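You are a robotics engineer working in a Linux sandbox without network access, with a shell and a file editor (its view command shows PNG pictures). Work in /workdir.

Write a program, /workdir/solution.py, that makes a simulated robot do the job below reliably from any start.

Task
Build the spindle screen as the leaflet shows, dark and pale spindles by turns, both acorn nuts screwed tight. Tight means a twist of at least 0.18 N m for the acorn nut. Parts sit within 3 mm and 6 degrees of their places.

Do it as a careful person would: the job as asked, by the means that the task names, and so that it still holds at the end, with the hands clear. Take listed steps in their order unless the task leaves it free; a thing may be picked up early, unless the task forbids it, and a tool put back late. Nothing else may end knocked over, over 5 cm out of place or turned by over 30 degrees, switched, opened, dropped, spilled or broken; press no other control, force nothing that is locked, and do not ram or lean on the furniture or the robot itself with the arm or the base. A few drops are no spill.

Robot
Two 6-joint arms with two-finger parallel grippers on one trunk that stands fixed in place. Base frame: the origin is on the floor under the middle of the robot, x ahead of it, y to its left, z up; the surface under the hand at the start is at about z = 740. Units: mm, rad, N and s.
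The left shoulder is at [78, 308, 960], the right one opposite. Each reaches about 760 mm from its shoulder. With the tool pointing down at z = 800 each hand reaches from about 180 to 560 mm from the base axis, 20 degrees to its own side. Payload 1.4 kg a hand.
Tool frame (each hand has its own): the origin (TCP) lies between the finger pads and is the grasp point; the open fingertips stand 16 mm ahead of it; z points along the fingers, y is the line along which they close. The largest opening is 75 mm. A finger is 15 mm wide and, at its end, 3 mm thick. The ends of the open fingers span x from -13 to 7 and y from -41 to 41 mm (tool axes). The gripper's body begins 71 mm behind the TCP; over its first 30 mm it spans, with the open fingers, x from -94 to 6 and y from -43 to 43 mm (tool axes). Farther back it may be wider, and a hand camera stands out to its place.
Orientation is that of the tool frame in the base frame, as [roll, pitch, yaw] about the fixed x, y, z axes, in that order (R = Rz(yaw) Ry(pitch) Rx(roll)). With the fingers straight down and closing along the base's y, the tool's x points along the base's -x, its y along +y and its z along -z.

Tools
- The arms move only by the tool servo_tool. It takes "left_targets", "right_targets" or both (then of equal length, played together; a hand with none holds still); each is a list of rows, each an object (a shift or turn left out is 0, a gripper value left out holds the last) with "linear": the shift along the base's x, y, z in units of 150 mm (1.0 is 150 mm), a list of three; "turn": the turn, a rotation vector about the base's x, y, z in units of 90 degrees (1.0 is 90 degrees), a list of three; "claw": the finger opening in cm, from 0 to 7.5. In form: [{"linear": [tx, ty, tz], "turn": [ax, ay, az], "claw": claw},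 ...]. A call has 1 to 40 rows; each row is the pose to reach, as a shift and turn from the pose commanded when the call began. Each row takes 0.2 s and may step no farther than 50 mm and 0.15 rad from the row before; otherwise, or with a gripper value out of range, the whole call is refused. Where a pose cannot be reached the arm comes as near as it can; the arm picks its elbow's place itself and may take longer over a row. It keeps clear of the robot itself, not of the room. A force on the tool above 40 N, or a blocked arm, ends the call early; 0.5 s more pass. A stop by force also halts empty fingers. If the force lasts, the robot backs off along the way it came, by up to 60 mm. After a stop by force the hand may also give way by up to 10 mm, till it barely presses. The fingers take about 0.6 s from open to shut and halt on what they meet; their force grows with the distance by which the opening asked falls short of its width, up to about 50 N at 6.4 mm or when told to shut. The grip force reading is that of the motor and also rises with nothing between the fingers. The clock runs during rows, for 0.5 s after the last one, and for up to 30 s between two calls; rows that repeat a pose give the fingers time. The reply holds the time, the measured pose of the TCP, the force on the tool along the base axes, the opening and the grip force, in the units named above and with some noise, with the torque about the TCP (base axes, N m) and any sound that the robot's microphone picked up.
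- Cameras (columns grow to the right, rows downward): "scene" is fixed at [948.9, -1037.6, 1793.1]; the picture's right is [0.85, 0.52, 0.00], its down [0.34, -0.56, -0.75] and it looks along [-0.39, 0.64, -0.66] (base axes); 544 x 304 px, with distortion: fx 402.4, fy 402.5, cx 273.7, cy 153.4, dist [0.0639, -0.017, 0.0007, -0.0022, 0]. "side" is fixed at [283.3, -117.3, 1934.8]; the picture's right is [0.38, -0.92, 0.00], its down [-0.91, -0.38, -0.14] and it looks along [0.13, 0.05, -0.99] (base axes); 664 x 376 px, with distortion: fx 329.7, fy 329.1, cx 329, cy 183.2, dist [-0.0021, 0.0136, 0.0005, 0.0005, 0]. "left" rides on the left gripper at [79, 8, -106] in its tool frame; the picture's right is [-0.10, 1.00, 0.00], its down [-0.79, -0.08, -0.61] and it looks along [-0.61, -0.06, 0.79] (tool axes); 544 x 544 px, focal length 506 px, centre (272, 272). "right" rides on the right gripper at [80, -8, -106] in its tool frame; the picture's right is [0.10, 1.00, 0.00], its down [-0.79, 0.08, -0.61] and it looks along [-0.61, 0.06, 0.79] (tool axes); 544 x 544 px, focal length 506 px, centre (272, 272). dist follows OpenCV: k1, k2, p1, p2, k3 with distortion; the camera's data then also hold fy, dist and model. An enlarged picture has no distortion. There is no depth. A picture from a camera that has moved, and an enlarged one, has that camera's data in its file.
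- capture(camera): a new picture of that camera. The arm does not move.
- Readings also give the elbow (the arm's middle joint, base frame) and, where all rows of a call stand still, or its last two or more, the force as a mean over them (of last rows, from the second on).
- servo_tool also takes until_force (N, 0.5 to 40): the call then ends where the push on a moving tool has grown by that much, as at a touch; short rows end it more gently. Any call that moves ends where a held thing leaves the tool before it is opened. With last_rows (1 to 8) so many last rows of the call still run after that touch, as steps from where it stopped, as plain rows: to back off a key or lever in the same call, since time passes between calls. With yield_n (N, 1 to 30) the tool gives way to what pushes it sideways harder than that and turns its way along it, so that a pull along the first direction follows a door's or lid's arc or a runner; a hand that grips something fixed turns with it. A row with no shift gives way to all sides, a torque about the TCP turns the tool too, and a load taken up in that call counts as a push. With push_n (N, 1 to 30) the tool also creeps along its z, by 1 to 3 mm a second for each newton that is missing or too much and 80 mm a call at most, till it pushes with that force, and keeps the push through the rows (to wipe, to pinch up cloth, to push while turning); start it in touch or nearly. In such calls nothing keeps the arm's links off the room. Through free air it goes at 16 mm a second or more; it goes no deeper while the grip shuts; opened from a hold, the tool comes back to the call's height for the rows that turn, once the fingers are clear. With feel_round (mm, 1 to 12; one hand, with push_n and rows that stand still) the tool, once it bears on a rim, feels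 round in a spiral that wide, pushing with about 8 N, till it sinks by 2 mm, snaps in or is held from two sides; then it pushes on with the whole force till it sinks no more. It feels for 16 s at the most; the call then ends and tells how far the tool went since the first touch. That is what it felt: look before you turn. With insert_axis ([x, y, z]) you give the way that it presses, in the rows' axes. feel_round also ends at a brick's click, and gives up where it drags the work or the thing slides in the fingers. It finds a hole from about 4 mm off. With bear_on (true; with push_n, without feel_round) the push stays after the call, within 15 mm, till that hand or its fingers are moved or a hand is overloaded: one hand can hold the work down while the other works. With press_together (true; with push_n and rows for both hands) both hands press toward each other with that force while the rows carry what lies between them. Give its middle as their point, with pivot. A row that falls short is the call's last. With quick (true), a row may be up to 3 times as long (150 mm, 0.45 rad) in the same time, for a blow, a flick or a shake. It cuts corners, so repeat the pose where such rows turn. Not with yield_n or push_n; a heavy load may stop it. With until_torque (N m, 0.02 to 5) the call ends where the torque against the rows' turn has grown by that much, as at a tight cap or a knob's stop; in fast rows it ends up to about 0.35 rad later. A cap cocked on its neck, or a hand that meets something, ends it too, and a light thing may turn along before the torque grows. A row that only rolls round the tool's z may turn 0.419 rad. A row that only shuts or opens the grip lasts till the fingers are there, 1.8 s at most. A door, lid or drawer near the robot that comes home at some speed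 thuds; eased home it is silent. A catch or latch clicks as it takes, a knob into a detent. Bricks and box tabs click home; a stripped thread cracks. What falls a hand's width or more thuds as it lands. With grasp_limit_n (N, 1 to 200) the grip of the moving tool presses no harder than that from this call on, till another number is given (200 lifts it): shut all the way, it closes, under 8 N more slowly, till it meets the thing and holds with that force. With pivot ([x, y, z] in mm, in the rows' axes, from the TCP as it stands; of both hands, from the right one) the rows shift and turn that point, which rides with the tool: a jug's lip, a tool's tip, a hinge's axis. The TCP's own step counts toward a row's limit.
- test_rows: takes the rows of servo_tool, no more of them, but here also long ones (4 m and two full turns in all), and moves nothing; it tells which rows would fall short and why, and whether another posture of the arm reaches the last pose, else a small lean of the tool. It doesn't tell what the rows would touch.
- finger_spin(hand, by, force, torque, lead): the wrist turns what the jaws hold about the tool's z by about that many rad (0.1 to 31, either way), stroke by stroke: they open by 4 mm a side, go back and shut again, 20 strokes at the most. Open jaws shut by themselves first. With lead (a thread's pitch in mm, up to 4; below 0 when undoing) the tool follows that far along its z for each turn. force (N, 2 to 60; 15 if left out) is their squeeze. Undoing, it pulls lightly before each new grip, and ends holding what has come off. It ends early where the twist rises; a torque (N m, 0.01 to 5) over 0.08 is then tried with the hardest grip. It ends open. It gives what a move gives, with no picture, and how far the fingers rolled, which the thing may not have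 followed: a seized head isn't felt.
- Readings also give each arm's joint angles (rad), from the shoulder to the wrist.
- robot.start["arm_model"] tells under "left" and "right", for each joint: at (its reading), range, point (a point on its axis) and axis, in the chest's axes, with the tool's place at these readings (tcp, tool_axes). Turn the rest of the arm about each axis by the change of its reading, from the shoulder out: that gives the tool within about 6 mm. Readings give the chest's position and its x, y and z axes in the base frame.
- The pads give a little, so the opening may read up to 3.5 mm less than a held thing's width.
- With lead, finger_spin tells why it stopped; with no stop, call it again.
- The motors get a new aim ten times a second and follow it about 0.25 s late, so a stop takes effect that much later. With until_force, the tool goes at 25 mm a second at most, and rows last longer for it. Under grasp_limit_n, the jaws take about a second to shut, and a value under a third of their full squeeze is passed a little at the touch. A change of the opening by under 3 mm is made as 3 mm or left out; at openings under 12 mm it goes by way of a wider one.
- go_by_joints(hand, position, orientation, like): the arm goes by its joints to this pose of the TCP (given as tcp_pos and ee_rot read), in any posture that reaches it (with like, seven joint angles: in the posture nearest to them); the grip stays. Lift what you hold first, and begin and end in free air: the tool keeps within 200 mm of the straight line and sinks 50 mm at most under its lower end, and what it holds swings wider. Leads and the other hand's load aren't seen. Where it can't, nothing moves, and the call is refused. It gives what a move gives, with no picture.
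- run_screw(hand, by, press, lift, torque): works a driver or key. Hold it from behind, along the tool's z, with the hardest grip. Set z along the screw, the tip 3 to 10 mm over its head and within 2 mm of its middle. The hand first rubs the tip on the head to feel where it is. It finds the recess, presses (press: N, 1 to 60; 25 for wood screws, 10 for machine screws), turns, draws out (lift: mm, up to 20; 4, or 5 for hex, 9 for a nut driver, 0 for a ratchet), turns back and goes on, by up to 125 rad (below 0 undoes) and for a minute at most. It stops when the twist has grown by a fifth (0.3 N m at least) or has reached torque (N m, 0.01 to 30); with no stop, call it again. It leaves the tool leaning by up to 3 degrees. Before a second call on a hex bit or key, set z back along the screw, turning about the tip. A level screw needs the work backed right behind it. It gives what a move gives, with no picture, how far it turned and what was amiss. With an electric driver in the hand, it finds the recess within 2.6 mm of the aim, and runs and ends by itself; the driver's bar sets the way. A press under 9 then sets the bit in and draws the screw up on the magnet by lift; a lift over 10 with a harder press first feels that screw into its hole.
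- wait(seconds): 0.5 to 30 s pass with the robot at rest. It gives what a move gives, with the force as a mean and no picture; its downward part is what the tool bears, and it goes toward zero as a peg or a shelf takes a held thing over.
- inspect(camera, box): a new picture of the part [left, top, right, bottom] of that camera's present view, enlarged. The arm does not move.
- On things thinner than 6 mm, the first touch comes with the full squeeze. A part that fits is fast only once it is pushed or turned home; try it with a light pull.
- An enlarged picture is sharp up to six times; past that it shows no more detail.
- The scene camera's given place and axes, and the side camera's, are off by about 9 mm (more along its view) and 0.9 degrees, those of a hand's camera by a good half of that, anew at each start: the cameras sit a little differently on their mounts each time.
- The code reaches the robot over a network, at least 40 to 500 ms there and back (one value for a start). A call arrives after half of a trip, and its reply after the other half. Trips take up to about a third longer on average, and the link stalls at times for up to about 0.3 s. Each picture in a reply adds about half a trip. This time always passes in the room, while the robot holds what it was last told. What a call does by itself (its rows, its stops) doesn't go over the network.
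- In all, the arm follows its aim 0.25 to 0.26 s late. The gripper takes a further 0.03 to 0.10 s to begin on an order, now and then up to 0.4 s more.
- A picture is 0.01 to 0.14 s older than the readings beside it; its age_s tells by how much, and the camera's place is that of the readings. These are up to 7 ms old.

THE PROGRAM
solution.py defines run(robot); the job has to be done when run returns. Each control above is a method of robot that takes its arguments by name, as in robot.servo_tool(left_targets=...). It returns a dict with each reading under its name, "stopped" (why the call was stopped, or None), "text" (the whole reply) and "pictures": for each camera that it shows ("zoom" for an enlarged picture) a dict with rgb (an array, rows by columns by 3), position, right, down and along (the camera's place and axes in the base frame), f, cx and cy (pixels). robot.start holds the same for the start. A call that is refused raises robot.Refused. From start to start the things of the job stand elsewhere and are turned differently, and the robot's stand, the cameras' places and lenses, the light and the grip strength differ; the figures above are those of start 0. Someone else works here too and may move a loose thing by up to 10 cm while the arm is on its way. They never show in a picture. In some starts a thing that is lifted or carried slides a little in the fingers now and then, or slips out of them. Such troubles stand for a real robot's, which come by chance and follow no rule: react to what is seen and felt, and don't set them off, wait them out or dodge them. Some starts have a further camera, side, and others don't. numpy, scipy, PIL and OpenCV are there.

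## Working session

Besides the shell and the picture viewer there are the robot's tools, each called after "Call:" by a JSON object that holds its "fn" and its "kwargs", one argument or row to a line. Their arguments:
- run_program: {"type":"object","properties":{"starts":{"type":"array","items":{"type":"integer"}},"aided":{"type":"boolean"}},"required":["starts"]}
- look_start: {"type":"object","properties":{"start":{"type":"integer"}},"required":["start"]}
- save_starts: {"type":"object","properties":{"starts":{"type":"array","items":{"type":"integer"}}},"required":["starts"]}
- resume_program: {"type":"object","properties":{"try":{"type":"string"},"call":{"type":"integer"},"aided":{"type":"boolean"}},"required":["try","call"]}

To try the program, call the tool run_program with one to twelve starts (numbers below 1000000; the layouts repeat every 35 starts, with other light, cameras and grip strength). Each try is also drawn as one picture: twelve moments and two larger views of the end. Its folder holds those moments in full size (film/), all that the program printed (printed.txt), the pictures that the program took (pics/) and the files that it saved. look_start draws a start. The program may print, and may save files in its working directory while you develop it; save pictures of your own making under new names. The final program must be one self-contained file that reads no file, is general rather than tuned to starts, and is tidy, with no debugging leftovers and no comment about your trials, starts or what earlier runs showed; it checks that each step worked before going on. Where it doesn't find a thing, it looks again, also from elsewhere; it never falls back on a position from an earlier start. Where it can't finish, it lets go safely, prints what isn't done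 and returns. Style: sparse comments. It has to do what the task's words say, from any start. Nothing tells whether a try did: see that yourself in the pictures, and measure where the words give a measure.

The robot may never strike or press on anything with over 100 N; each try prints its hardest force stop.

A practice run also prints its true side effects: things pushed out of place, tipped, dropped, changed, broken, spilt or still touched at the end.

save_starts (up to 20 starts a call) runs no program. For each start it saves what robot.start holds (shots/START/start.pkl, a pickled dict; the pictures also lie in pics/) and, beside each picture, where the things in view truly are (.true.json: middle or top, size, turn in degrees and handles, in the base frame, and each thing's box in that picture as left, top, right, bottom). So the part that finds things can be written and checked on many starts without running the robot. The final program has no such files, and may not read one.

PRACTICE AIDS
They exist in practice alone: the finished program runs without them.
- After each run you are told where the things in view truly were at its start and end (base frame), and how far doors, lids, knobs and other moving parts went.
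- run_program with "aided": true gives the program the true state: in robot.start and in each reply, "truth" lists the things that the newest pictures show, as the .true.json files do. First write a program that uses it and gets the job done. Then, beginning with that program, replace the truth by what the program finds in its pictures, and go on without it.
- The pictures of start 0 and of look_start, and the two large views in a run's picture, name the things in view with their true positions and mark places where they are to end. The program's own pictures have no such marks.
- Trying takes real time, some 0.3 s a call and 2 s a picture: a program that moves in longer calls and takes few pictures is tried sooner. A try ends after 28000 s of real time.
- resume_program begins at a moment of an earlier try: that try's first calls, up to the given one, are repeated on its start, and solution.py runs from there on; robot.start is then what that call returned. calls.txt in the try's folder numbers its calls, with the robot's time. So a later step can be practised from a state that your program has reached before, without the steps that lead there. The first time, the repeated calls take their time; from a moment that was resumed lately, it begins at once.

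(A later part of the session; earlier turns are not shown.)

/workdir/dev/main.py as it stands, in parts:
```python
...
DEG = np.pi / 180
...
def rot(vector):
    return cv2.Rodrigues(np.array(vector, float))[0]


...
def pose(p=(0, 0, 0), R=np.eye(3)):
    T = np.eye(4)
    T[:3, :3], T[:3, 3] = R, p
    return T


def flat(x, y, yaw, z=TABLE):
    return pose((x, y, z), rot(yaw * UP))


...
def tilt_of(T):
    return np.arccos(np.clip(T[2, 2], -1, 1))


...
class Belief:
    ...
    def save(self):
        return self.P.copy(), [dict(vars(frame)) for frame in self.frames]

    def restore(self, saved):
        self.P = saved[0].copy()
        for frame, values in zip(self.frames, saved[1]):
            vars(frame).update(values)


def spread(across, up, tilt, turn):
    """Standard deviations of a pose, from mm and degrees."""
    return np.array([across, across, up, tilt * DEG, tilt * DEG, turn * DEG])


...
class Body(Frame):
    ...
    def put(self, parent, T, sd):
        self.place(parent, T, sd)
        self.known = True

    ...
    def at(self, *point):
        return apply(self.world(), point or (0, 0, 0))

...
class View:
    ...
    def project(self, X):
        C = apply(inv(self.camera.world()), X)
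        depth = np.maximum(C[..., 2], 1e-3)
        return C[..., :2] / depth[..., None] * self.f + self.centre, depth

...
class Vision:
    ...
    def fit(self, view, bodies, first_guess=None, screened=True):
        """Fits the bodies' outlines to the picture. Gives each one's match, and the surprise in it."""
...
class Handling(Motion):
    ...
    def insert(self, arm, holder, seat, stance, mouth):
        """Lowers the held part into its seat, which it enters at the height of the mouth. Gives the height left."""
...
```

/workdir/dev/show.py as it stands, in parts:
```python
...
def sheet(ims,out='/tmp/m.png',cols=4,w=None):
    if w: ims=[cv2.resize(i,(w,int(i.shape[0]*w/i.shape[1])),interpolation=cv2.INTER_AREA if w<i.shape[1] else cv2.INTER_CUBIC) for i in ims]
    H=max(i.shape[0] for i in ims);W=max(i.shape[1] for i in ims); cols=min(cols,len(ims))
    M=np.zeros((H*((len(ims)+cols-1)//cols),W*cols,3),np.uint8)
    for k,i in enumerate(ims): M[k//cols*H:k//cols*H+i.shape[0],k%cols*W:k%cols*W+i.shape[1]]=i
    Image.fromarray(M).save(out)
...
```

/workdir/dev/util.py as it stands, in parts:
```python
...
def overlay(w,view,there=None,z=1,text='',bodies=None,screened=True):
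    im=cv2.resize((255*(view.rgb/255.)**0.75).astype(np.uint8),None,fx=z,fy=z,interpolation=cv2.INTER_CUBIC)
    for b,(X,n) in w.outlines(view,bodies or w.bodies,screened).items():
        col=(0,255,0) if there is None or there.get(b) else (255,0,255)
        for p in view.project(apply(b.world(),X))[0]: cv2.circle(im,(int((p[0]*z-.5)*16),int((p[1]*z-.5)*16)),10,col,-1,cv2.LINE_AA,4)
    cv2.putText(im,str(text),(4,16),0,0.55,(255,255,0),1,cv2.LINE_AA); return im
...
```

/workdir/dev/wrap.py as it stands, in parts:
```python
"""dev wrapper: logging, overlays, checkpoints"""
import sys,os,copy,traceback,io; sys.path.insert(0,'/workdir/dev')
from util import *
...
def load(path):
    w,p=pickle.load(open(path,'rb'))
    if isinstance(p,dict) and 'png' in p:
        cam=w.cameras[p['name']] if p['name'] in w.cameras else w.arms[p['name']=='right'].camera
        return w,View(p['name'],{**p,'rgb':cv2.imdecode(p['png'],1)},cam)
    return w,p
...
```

View /tmp/m.png

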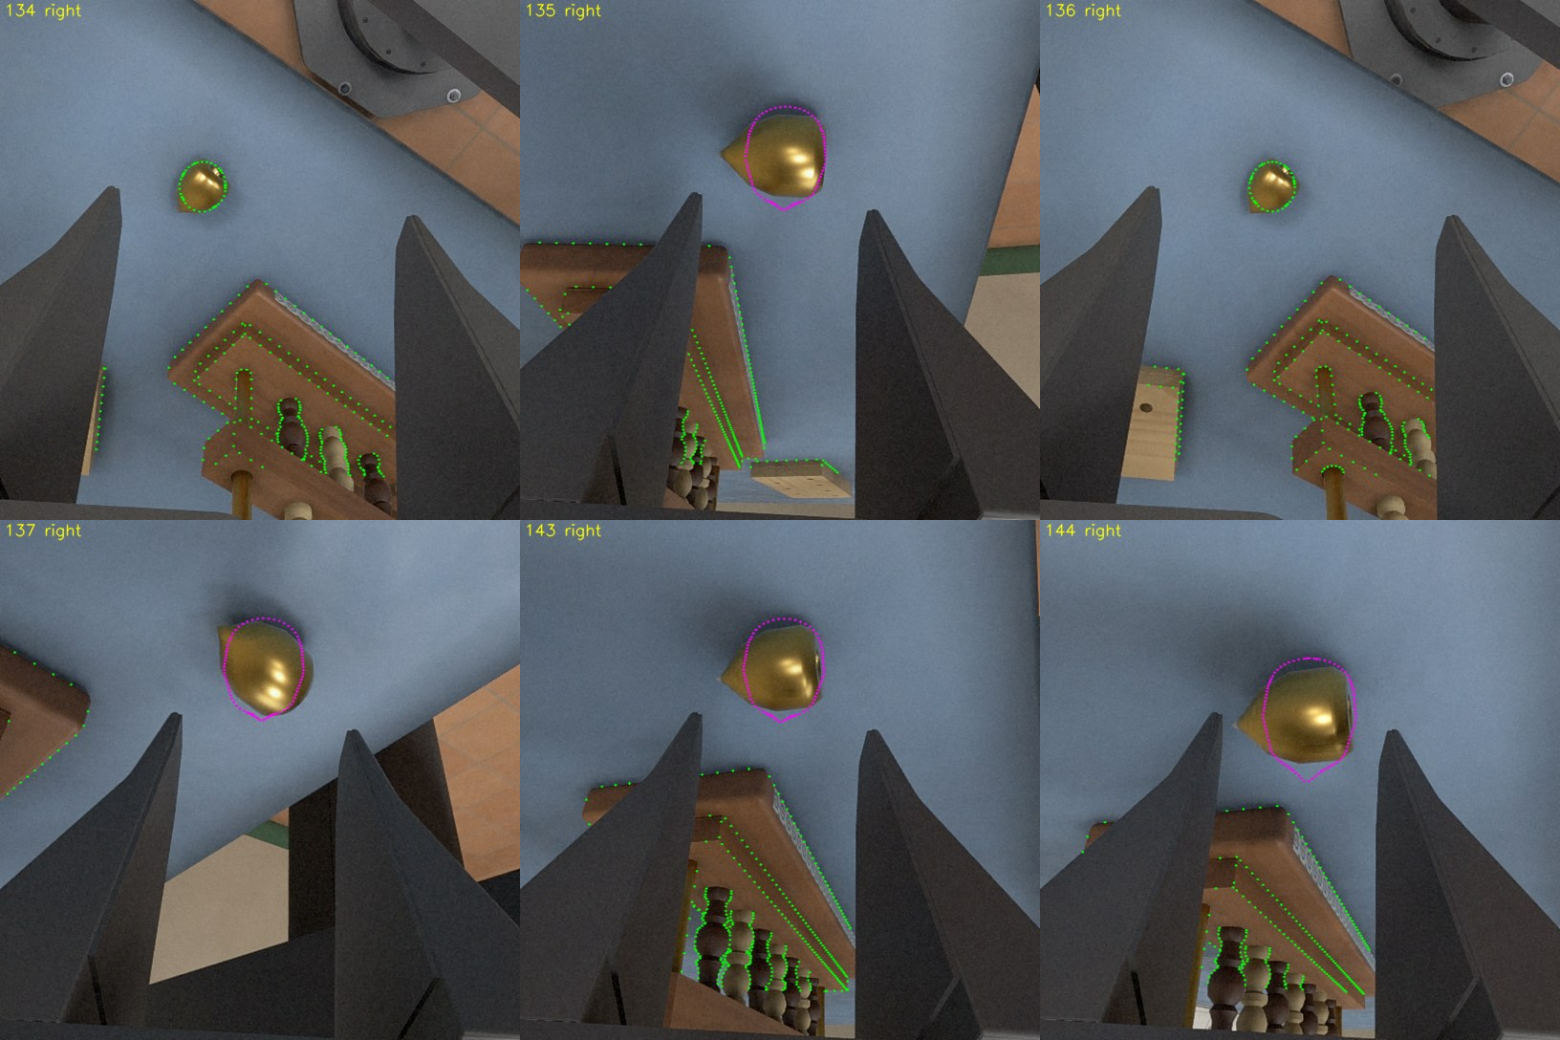

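```bash
cd /workdir; for s in 1145 1172 1176 1151 1154; do echo "== $s"; grep -B6 -A6 "TROUBLE" runs/027_start$s/log.txt | cut -c1-230; done; echo; grep -c "MISSED" runs/027_*/log.txt | tr '\n' ' '; grep -h "SOUND\|SHAKE\|NO WAY\|STOPPED" runs/027_*/log.txt | cut -c1-60,200-330 | head -30
```

```text
== 1145
[60 177s]   pic 22 left study 0.4s jump 1.1 0.1 n 3 bad []
[60 177s] seen True 0.32 [-0.1 -0.2  0. ] [-0.  0. -0.]
[61 179s] settled 0.59 [-0.6 -0.  -0.1] [-0.   0.   0.4]
[62 181s] opening 25.70 [-2.   3.8  3. ]
[63 181s]   pic 23 left study 0.4s jump 0.5 0.1 n 3 bad []
[66 185s] !! servo_tool stopped in row 3 (left hand): the held thing left the tool; the commanded pose is now the measured one ["left joints allow a turn about the tool's z of: [1.222, -2.967]", 'stopped in row 3 (left hand): the 
[67 186s] TROUBLE Trouble('the pierced rail slipped out of the fingers') 
[70 202s] MISSING pierced rail [385.9 -48.  765.1]
[71 202s]   pic 24 scene explore 2.4s jump 0.8 0.0 n 21 bad []
[72 202s]   pic 25 side explore 0.4s jump 0.7 0.0 n 13 bad []
[76 215s]   pic 26 right study 0.1s jump 0.3 0.2 n 4 bad []
[76 215s] FOUND pierced rail [386.1 -48.7 740. ]
[76 215s] MOVE [488.3 -64.3] 96.99 [400. -60.] 90.00 2
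--
[712 1364s] nut [True, True] [-168.24, 0.06, 195.11] [ 0.2 -0.2 -0. ] [-0.7  0.  -0. ]
[712 1364s] CHECKPOINT 21 712
[712 1364s] ===== 21 the second nut
[712 1364s] plan nut 11.99 ('left', [0.17, -0.04, -0.98, -3.64, 0.97, 22.35])
[715 1372s]   pic 155 left study 0.5s jump 0.3 0.1 n 3 bad ['nut']
[715 1372s] seen False 0.57 [0. 0. 0.] [0. 0. 0.]
[715 1372s] TROUBLE Trouble('the nut is not where it was') 
[720 1390s]   pic 156 left study 0.6s jump 0.2 0.2 n 4 bad ['nut']
[725 1411s]   pic 157 right study 0.6s jump 0.6 0.2 n 3 bad []
[725 1411s] plan nut 10.33 ('left', [0.09, 0.15, -0.98, -1.88, -3.26, 22.35])
[733 1438s]   pic 158 left study 0.4s jump 0.6 0.1 n 2 bad []
[733 1438s] seen True 0.31 [-0.5  0.5 -0. ] [0. 0. 0.]
[735 1440s]   pic 159 left study 0.1s jump 1.0 0.1 n 2 bad []
== 1172
[641 1109s] ===== 21 the second nut
[641 1109s] plan nut 9.75 ('left', [-0.12, -0.12, -0.98, -0.82, -0.82, 23.22])
[647 1125s]   pic 137 left study 0.3s jump 0.3 0.0 n 1 bad []
[647 1125s] seen True 0.51 [ 0.1 -0.2  0. ] [0. 0. 0.]
[649 1126s]   pic 138 left study 0.4s jump 0.0 0.0 n 1 bad ['nut']
[649 1126s] seen False 0.61 [ 0.1 -0.2  0. ] [0. 0. 0.]
[649 1126s] TROUBLE Trouble('the nut is not where it was') 
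[653 1134s]   pic 139 left study 0.3s jump 1.0 0.2 n 1 bad []
[653 1134s] plan nut 9.42 ('left', [-0.15, 0.09, -0.98, -1.0, 0.58, 23.22])
[656 1141s]   pic 140 left study 0.3s jump 2.3 0.1 n 1 bad []
[656 1141s] seen True 0.47 [ 1.9  0.6 -0. ] [0. 0. 0.]
[658 1142s]   pic 141 left study 0.3s jump 1.9 0.1 n 1 bad []
[658 1142s] seen True 0.42 [ 3.1  1.3 -0. ] [0. 0. 0.]
== 1176
[805 1703s]    look [-168.35, 0.02, 193.11]
[809 1712s] !! servo_tool stopped in row 5 (right hand): the torque grew by the amount asked; the commanded pose is now the measured one ["right joints allow a turn about the tool's z of: [3.491, -0.698]", 'stopped in row 5 (right
[809 1712s]    stroke False 1.13 24.90 -0.22 [-0.2 -0.6 -0.5] 15.28
[810 1713s]    proof 0.36 0.28 [-2.5 -1.  -1.7] 24.90
[811 1714s]    proof 0.63 0.55 [-4.4 -0.8 -2.5] 24.90
[812 1716s] !! servo_tool None ["right hand out of reach, approached as far as the arm can: row 1 (row 1: the arm can't take that pose from this posture; short by 0.0 mm and 0.07 rad)", "right joints allow a turn about the tool's 
[812 1716s] TROUBLE Trouble('the hand was stopped at the nut') 
[820 1743s]   pic 161 right study 0.2s jump 1.2 0.2 n 17 bad []
[822 1747s]   pic 162 right study 0.2s jump 0.4 0.1 n 18 bad []
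[822 1747s] SCREW 10.00 34
[825 1756s]   pic 163 left study 0.2s jump 0.3 0.1 n 12 bad []
[825 1756s] seen True 0.36 [-0.1 -0.1  0. ] [0. 0. 0.]
[827 1759s]   pic 164 left study 0.2s jump 0.7 0.2 n 11 bad []
== 1151
[701 1276s] nut [True, True] [-168.28, -0.06, 194.94] [-0.3 -0.4 -0.1] [-0.7 -0.1 -0.1]
[701 1276s] CHECKPOINT 21 701
[701 1276s] ===== 21 the second nut
[701 1276s] plan nut 11.93 ('left', [0.17, 0.04, -0.98, -3.64, -0.97, 22.35])
[704 1282s]   pic 149 left study 0.7s jump 0.5 0.1 n 3 bad []
[704 1282s] seen True 0.56 [ 5.1 91.3  0. ] [0. 0. 0.]
[704 1282s] TROUBLE Trouble('the nut has been moved') 
[707 1295s] plan nut 10.88 ('left', [0.12, 0.12, -0.98, -2.66, -2.66, 22.35])
[709 1299s]   pic 150 left study 0.1s jump 0.5 0.1 n 3 bad []
[709 1299s] seen True 0.32 [ 0.2 -0.  -0. ] [0. 0. 0.]
[711 1302s]   pic 151 left study 0.1s jump 0.7 0.1 n 2 bad []
[711 1302s] seen True 0.32 [ 0.4 -0.  -0. ] [0. 0. 0.]
[713 1305s] settled 1.10 [-0.7  0.1  0.9] [0.2 0.1 0.5]
== 1154
[58 135s] settled 0.60 [-0.   0.5  0.3] [0.3 0.5 0.7]
[59 137s] opening 25.50 [-6.1  5.9  0.9]
[60 137s]   pic 20 left study 0.3s jump 1.0 0.2 n 6 bad []
[63 141s] lifted [-0.3 -0.8 24.8] [ 0.5  0.7 -0. ] [-0.5  0.  -4.8] 25.50
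[63 141s] STOW pierced rail [376. 400.] 60.00 29.36
[64 144s] !! servo_tool stopped in row 9 (left hand): the held thing left the tool; the commanded pose is now the measured one ["left joints allow a turn about the tool's z of: [1.396, -2.793]", 'stopped in row 9 (left hand): the 
[65 146s] TROUBLE Trouble('the pierced rail slipped out of the fingers') 
[68 158s] MISSING pierced rail [407.5 -68.3 839.4]
[69 158s]   pic 21 scene explore 2.3s jump 1.6 0.1 n 19 bad []
[70 158s]   pic 22 side explore 0.4s jump 1.4 0.1 n 21 bad []
[73 169s]   pic 23 right study 0.1s jump 0.9 0.1 n 3 bad []
[73 169s] FOUND pierced rail [ 414.4 -104.7  740. ]
[73 169s] MOVE [581.7 -77.6] 96.28 [390. -75.] 90.00 2

runs/027_start1145/log.txt:0 runs/027_start1147/log.txt:1 runs/027_start1148/log.txt:0 runs/027_start1149/log.txt:1 runs/027_start1150/log.txt:0 runs/027_start1151/log.txt:0 runs/027_start1154/log.txt:0 runs/027_start1166/log.txt:0 runs/027_start1168/log.txt:1 runs/027_start1172/log.txt:0 runs/027_start1176/log.txt:0 runs/027_start1178/log.txt:0 [525 897s] STOPPED right 0 70 [170.4 -18.8 783.3] [43.5 53. 
```

```bash
cd /workdir; for d in runs/02[02367]_start*; do grep -H -A0 "slipped out" $d/log.txt | grep TROUBLE | cut -c1-120; done; echo; grep -H "TIGHT\|CHECK " runs/027_*/log.txt | sed 's/runs.027_start//; s/.log.txt//' | cut -c1-140 | awk '{printf "%s\n",$0}' | head -70; python - <<'EOF'
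import pickle
st=pickle.load(open('/workdir/shots/0/start.pkl','rb'))
print(st['arm_model']['right']['range'])
EOF
```

```text
runs/020_start15/log.txt:[42 112s] TROUBLE Trouble('the inlaid rail slipped out of the fingers')
runs/020_start15/log.txt:[675 1112s] TROUBLE Trouble('the nut slipped out of the fingers')
runs/020_start15/log.txt:[694 1145s] TROUBLE Trouble('the nut slipped out of the fingers')
runs/020_start26/log.txt:[679 1197s] TROUBLE Trouble('the inlaid rail slipped out of the fingers')
runs/022_start1076/log.txt:[245 448s] TROUBLE Trouble('the pierced rail slipped out of the fingers') 
runs/023_start1091/log.txt:[583 1058s] TROUBLE Trouble('the nut slipped out of the fingers') 
runs/026_start1143/log.txt:[723 1233s] TROUBLE Trouble('the nut slipped out of the fingers') 
runs/026_start1143/log.txt:[749 1273s] TROUBLE Trouble('the nut slipped out of the fingers') 
runs/027_start1145/log.txt:[67 186s] TROUBLE Trouble('the pierced rail slipped out of the fingers') 
runs/027_start1147/log.txt:[597 1048s] TROUBLE Trouble('the nut slipped out of the fingers') 
runs/027_start1154/log.txt:[65 146s] TROUBLE Trouble('the pierced rail slipped out of the fingers') 

1145:[844 1690s] TIGHT 168.00 505.80
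1145:[870 1751s] TIGHT -168.00 457.20
1145:[884 1772s] TIGHT 168.00 4.97
1145:[894 1787s] CHECK [np.float64(193.87), np.float64(193.6)] [ 0.1 -0.3 -0.2] [-0.8 -0.   0. ] [ 0. -0.  0.] [-0.5  0.  -0. ]
1148:[785 1498s] TIGHT 168.00 494.35
1148:[808 1553s] TIGHT -168.00 448.01
1148:[819 1570s] TIGHT 168.00 3.05
1148:[829 1585s] CHECK [np.float64(193.65), np.float64(194.1)] [-0.1  0.  -0.2] [-0.8 -0.   0. ] [-0.2  0.   0. ] [-0.6  0.  -0. ]
1149:[852 1676s] TIGHT 168.00 554.52
1149:[867 1711s] TIGHT -168.00 161.07
1149:[893 1750s] TIGHT 168.00 20.28
1149:[903 1766s] CHECK [np.float64(194.22), np.float64(193.58)] [ 0.2 -0.2 -0.4] [-0.4  0.1 -0.1] [ 0.  -0.1 -0. ] [-0.9 -0.1 -0.1]
1150:[798 1588s] TIGHT 168.00 552.80
1150:[821 1645s] TIGHT -168.00 391.25
1150:[834 1665s] TIGHT 168.00 2.84
1150:[844 1683s] CHECK [np.float64(193.91), np.float64(193.8)] [-0.7 -0.6 -0.3] [-0.8 -0.   0. ] [-0.2 -0.3 -0. ] [-0.8 -0.  -0. ]
1151:[823 1563s] TIGHT 168.00 358.12
1151:[849 1625s] TIGHT -168.00 478.68
1151:[862 1645s] TIGHT 168.00 2.83
1151:[872 1660s] CHECK [np.float64(193.88), np.float64(193.94)] [-0.5 -0.6 -0.2] [-0.8  0.  -0. ] [-0.1 -0.4  0. ] [-0.6 -0.  -0. ]
1154:[816 1602s] TIGHT 168.00 418.10
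1154:[840 1660s] TIGHT -168.00 486.67
1154:[854 1682s] TIGHT 168.00 4.02
1154:[864 1698s] CHECK [np.float64(193.63), np.float64(194.05)] [ 0.6 -0.6 -0.3] [-0.9 -0.1  0.2] [ 0.2 -0.6  0. ] [-0.7 -0.   0.1]
1168:[830 1567s] TIGHT 168.00 447.12
1168:[855 1624s] TIGHT -168.00 423.74
1168:[867 1642s] TIGHT 168.00 2.93
1168:[877 1659s] CHECK [np.float64(194.15), np.float64(193.54)] [-0.1 -0.8 -0.2] [-0.9 -0.1 -0. ] [ 0.3 -0.7  0. ] [-0.8 -0.1  0. ]
1172:[766 1383s] TIGHT 168.00 345.95
1172:[788 1427s] TIGHT -168.00 207.48
1172:[800 1444s] TIGHT 168.00 6.37
1172:[810 1459s] CHECK [np.float64(193.91), np.float64(194.58)] [ 0.1 -0.3 -0.1] [-0.7  0.1 -0. ] [-0.1  0.3  0. ] [-0.7 -0.  -0.1]
1176:[781 1643s] TIGHT 168.00 425.98
1176:[835 1774s] TIGHT 168.00 5.33
1176:[852 1802s] TIGHT -168.00 14.41
1176:[867 1826s] TIGHT 168.00 11.01
1176:[877 1843s] CHECK [np.float64(193.48), np.float64(194.06)] [-0.1 -0.1 -0.2] [-0.6 -0.1  0.1] [-0.3  0.3  0. ] [-0.6 -0.   0. ]
1178:[784 1677s] TIGHT 168.00 396.40
1178:[805 1730s] TIGHT -168.00 244.41
1178:[826 1764s] TIGHT 168.00 21.32
1178:[836 1782s] CHECK [np.float64(193.76), np.float64(194.59)] [-0.3 -0.5 -0.1] [-0.6  0.1  0. ] [-0.1 -0.3  0.1] [-0.8 -0.1 -0. ]
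[[-2.58309, 3.01942], [-1.53589, 2.05949], [0.0, 0.0], [0.03491, 3.05433], [-1.53589, 1.53589], [0.03491, 3.10669], [-2.05949, 2.05949]]
```

```bash
cd /workdir; for s in 1149 1178 1172; do echo "== $s"; grep " nut \[" runs/027_start$s/log.txt | cut -c1-100; awk '/===== 22/{f=1} /===== 23/{f=0} f' runs/027_start$s/log.txt | grep -v "pic\|seen\|!!\|settled" | cut -c1-110; done
```

```text
== 1149
[671 1206s] nut [] [-168.0, 0.0, 201.0] [ 0.4 -0.2 -0.2] [-0.4  0.  -0.2]
[735 1385s] nut [True, True] [-168.11, 0.13, 194.69] [ 0.4 -0.4 -0.2] [-0.5  0.1 -0.2]
[765 1439s] nut [] [168.0, 0.0, 201.0] [ 0.4 -0.2 -0.1] [-0.5  0.  -0.1]
[824 1605s] nut [True, True] [168.29, 0.01, 195.21] [ 0.4 -0.2 -0.1] [-0.5  0.  -0.1]
[824 1605s] ===== 22 tightening the nuts
[824 1605s] SCREW 10.00 34
[836 1629s]    stroke True 0.00 25.80 0.07 [-6.8  1.8  0.1] 162.72
[840 1641s]    stroke True 0.45 25.40 0.12 [ 2.2 -1.8  0.3] 162.78
[844 1657s]    stroke True 0.90 26.00 0.12 [ 4.3 -2.6  2.6] 162.50
[846 1660s]    look [168.35, 0.01, 193.95]
[850 1673s]    stroke False 1.36 25.20 -0.12 [0.4 0.4 1.3] 66.53
[852 1676s] TIGHT 168.00 554.52
[852 1676s] SCREW 10.00 34
[864 1704s]    stroke True 0.00 25.20 0.40 [-3.9 -1.6 -0.6] 161.07
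[865 1706s]    proof 0.41 0.33 [ 5.9 -0.4  3.5] 25.20
[867 1711s] TIGHT -168.00 161.07
[867 1711s] SCREW 10.00 34
[880 1730s]    stroke False 0.00 25.40 -0.20 [0.6 0.7 0.1] 20.28
[881 1732s]    proof 0.39 0.30 [ 3.7 -1.4  3.5] 25.40
[882 1733s]    proof 0.32 0.23 [ 5.2 -2.   4.9] 25.40
[883 1734s]    proof 0.39 0.30 [ 5.  -3.3  3.1] 25.50
[884 1736s]    proof 0.34 0.25 [ 1.7 -1.5  0.2] 25.60
[885 1737s]    proof 0.39 0.30 [ 3.8 -2.1  3.1] 25.70
[886 1738s]    proof 0.36 0.27 [ 0.4 -1.1  2.3] 25.70
[887 1740s]    proof 0.39 0.30 [ 4.1 -2.1  4.7] 25.80
[888 1741s]    proof 0.39 0.30 [ 4.  -3.2  3.4] 25.90
[889 1743s]    proof 0.36 0.27 [ 2.5 -0.7  3.1] 26.00
[890 1744s]    proof 0.32 0.23 [-1.9  1.1 -0.5] 26.00
[891 1746s]    proof 0.28 0.19 [-2.3  1.4  0.2] 26.00
[893 1750s] TIGHT 168.00 20.28
[893 1750s] CHECKPOINT 23 893
== 1178
[604 1205s] nut [] [-168.0, 0.0, 201.0] [-0.1 -0.3  0.1] [-0.5 -0.   0. ]
[663 1375s] nut [True, True] [-168.19, -0.02, 195.1] [-0.1 -0.4  0. ] [-0.5 -0.1  0. ]
[694 1428s] nut [] [168.0, 0.0, 201.0] [-0.2 -0.3 -0. ] [-0.5  0.   0. ]
[760 1619s] nut [True, True] [168.27, 0.12, 194.85] [-0.2 -0.4 -0. ] [-0.6  0.  -0. ]
[760 1619s] ===== 22 tightening the nuts
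[760 1619s] SCREW 10.00 34
[775 1648s]    stroke True 0.00 25.80 0.07 [-6.5  0.5 -0.1] 163.15
[778 1660s]    stroke True 0.45 26.00 0.10 [-5.5  1.3  0.4] 163.15
[780 1671s]    stroke False 0.91 25.30 -0.16 [0.2 0.5 1.7] 70.10
[782 1673s]    look [168.34, 0.08, 193.98]
[784 1677s] TIGHT 168.00 396.40
[784 1677s] SCREW 10.00 34
[799 1712s]    stroke True 0.00 25.30 0.32 [1.8 0.2 1.7] 161.49
[801 1724s]    stroke False 0.45 25.30 -0.24 [-1.3  0.   0.5] 82.91
[802 1725s]    proof 0.32 0.21 [3.4 0.9 1.3] 25.30
[803 1726s]    proof 0.45 0.34 [5.8 1.7 4.5] 25.30
[805 1730s] TIGHT -168.00 244.41
[805 1730s] SCREW 10.00 34
[815 1747s]    stroke False 0.00 25.30 -0.24 [-1.8  1.4 -0.1] 21.32
[816 1748s]    proof 0.37 0.27 [ 5.1 -1.2  3.6] 25.30
[817 1750s]    proof 0.39 0.29 [0.9 0.9 0.2] 25.30
[818 1751s]    proof 0.38 0.28 [-5.   2.   0.4] 25.50
[819 1753s]    proof 0.39 0.29 [ 5.2 -1.4  3.9] 25.50
[820 1754s]    proof 0.39 0.29 [-2.1  0.1  0.4] 25.80
[821 1756s]    proof 0.34 0.24 [5.5 0.7 4.3] 25.80
[822 1757s]    proof 0.34 0.24 [-6.9  3.  -0.7] 25.80
[823 1759s]    proof 0.35 0.25 [ 2.9 -0.3  1. ] 26.00
[824 1760s]    proof 0.31 0.21 [-3.1  0.7  0. ] 26.00
[826 1764s] TIGHT 168.00 21.32
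[826 1764s] CHECKPOINT 23 826
== 1172
[581 954s] nut [] [-168.0, 0.0, 201.0] [ 0.3 -0.2  0. ] [-0.3 -0.   0. ]
[641 1109s] nut [True, True] [-168.11, 0.35, 194.8] [ 0.2 -0.2 -0.1] [-0.4 -0.1 -0. ]
[687 1188s] nut [] [168.0, 0.0, 201.0] [ 0.2 -0.3 -0.1] [-0.3  0.  -0. ]
[747 1343s] nut [True, True] [168.29, 0.16, 194.88] [ 0.2 -0.3 -0.1] [-0.5 -0.  -0.1]
[747 1343s] ===== 22 tightening the nuts
[747 1343s] SCREW 10.00 34
[757 1361s]    stroke True 0.00 26.10 0.08 [ 2.8 -1.6  3.5] 162.90
[760 1371s]    stroke True 0.45 25.20 0.12 [-0.7 -0.7 -0.4] 162.39
[762 1378s]    stroke False 0.90 25.80 -0.16 [0.2 1.2 0.7] 20.66
[764 1380s]    look [168.34, 0.13, 194.06]
[766 1383s] TIGHT 168.00 345.95
[766 1383s] SCREW 10.00 34
[782 1414s]    stroke True 0.00 25.80 0.36 [-3.5 -3.5  0. ] 161.30
[784 1422s]    stroke False 0.45 25.20 -0.11 [-1.3  0.4  1.5] 46.19
[785 1423s]    proof 0.39 0.30 [-0.8  0.3 -1.1] 25.20
[786 1424s]    proof 0.44 0.35 [-0.7  0.9  0. ] 25.20
[788 1427s] TIGHT -168.00 207.48
[788 1427s] SCREW 10.00 34
[796 1438s]    stroke False 0.00 25.20 -0.22 [ 1.8  0.2 -0.6] 6.37
[797 1439s]    proof 0.32 0.23 [-0.1 -1.5 -0.6] 25.20
[798 1440s]    proof 0.42 0.33 [0.6 1.  0.4] 25.20
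[800 1444s] TIGHT 168.00 6.37
[800 1444s] CHECKPOINT 23 800
```

```bash
cd /workdir; cat > /tmp/n1.py <<'EOF'
import sys,glob; sys.path.insert(0,'/workdir/dev')
from wrap import *
ims=[]
for n in (134,135,136,137,143,144):
    w,v=load('runs/027_start1147/ov/%03d.pkl'%n)
    nut=min(w.nuts,key=lambda b:b.at()[1]); p=nut.at()
    saved=w.belief.save()
    nut.put(None,flat(*p[:2],0),spread(5,.05,.03,0))
    m,s=w.fit(v,[b for b in w.bodies if b.known]); up=m.get(nut)
    res=[]
    for yaw in np.arange(0,360,30)*DEG:
        w.belief.restore(saved)
        w.fit(v,[b for b in w.bodies if b.known and b is not nut])
        nut.put(None,flat(*p[:2],yaw)@pose((-14,0,13.3),rot((0,np.pi/2,0))),np.array([1.5,4,4,15*DEG,6*DEG,0]))
        m,s=w.fit(v,[nut])
        res.append((m[nut][0],nut.at(0,0,14).round(1).tolist(),round(np.degrees(tilt_of(nut.T)),1),round(np.degrees(np.arctan2(nut.T[1,2],nut.T[0,2]))),w.belief.save()))
    res.sort(key=lambda r:-r[0]); print(n,'upright',up,[(round(r[0],2),)+r[1:4] for r in res[:4]])
    w.belief.restore(res[0][4]); im=overlay(w,v,None,2,str(n),[nut],False); u=(v.project(nut.at(0,0,14))[0]*2).astype(int); ims.append(im[max(u[1]-150,0):u[1]+150,u[0]-150:u[0]+150])
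sheet(ims,cols=3,w=450)
EOF
python /tmp/n1.py
```

```text
134 upright (np.float32(0.5217391), 46) [(np.float32(0.77), [280.0, -206.8, 752.9], np.float64(89.4), -13), (np.float32(0.71), [278.8, -206.7, 753.3], np.float64(85.9), -14), (np.float32(0.62), [277.9, -206.1, 753.9], np.float64(88.1), 149), (np.float32(0.59), [277.7, -207.7, 752.3], np.float64(93.7), -108)]
135 upright (np.float32(0.3918847), 88) [(np.float32(0.9), [281.5, -209.0, 753.1], np.float64(90.2), -12), (np.float32(0.89), [281.9, -208.1, 752.9], np.float64(90.0), -13), (np.float32(0.47), [280.9, -210.0, 753.2], np.float64(89.0), 81), (np.float32(0.46), [280.0, -211.2, 751.3], np.float64(92.3), -114)]
136 upright (np.float32(0.49324426), 44) [(np.float32(0.83), [281.6, -208.6, 752.2], np.float64(91.3), -12), (np.float32(0.81), [281.7, -207.9, 752.4], np.float64(88.5), -13), (np.float32(0.64), [278.3, -210.0, 752.9], np.float64(92.4), -110), (np.float32(0.59), [279.7, -210.0, 752.2], np.float64(93.9), -110)]
137 upright (np.float32(0.4046842), 86) [(np.float32(0.83), [282.0, -209.2, 753.8], np.float64(89.2), -13), (np.float32(0.81), [281.4, -209.5, 753.2], np.float64(90.6), -12), (np.float32(0.5), [278.9, -208.0, 753.2], np.float64(92.0), 153), (np.float32(0.48), [277.8, -209.5, 753.4], np.float64(92.5), 130)]
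143 upright (np.float32(0.4138932), 86) [(np.float32(0.72), [281.9, -207.6, 752.4], np.float64(88.5), -15), (np.float32(0.68), [281.5, -208.4, 752.5], np.float64(88.8), -15), (np.float32(0.5), [279.7, -212.4, 752.1], np.float64(93.5), -119), (np.float32(0.43), [280.2, -209.6, 752.5], np.float64(90.2), 69)]
144 upright (np.float32(0.3221807), 94) [(np.float32(0.73), [281.9, -207.5, 752.7], np.float64(89.5), -15), (np.float32(0.7), [281.7, -208.1, 752.5], np.float64(90.2), -14), (np.float32(0.46), [278.7, -209.2, 753.6], np.float64(87.2), -171), (np.float32(0.45), [280.9, -209.7, 753.4], np.float64(91.2), 77)]
```

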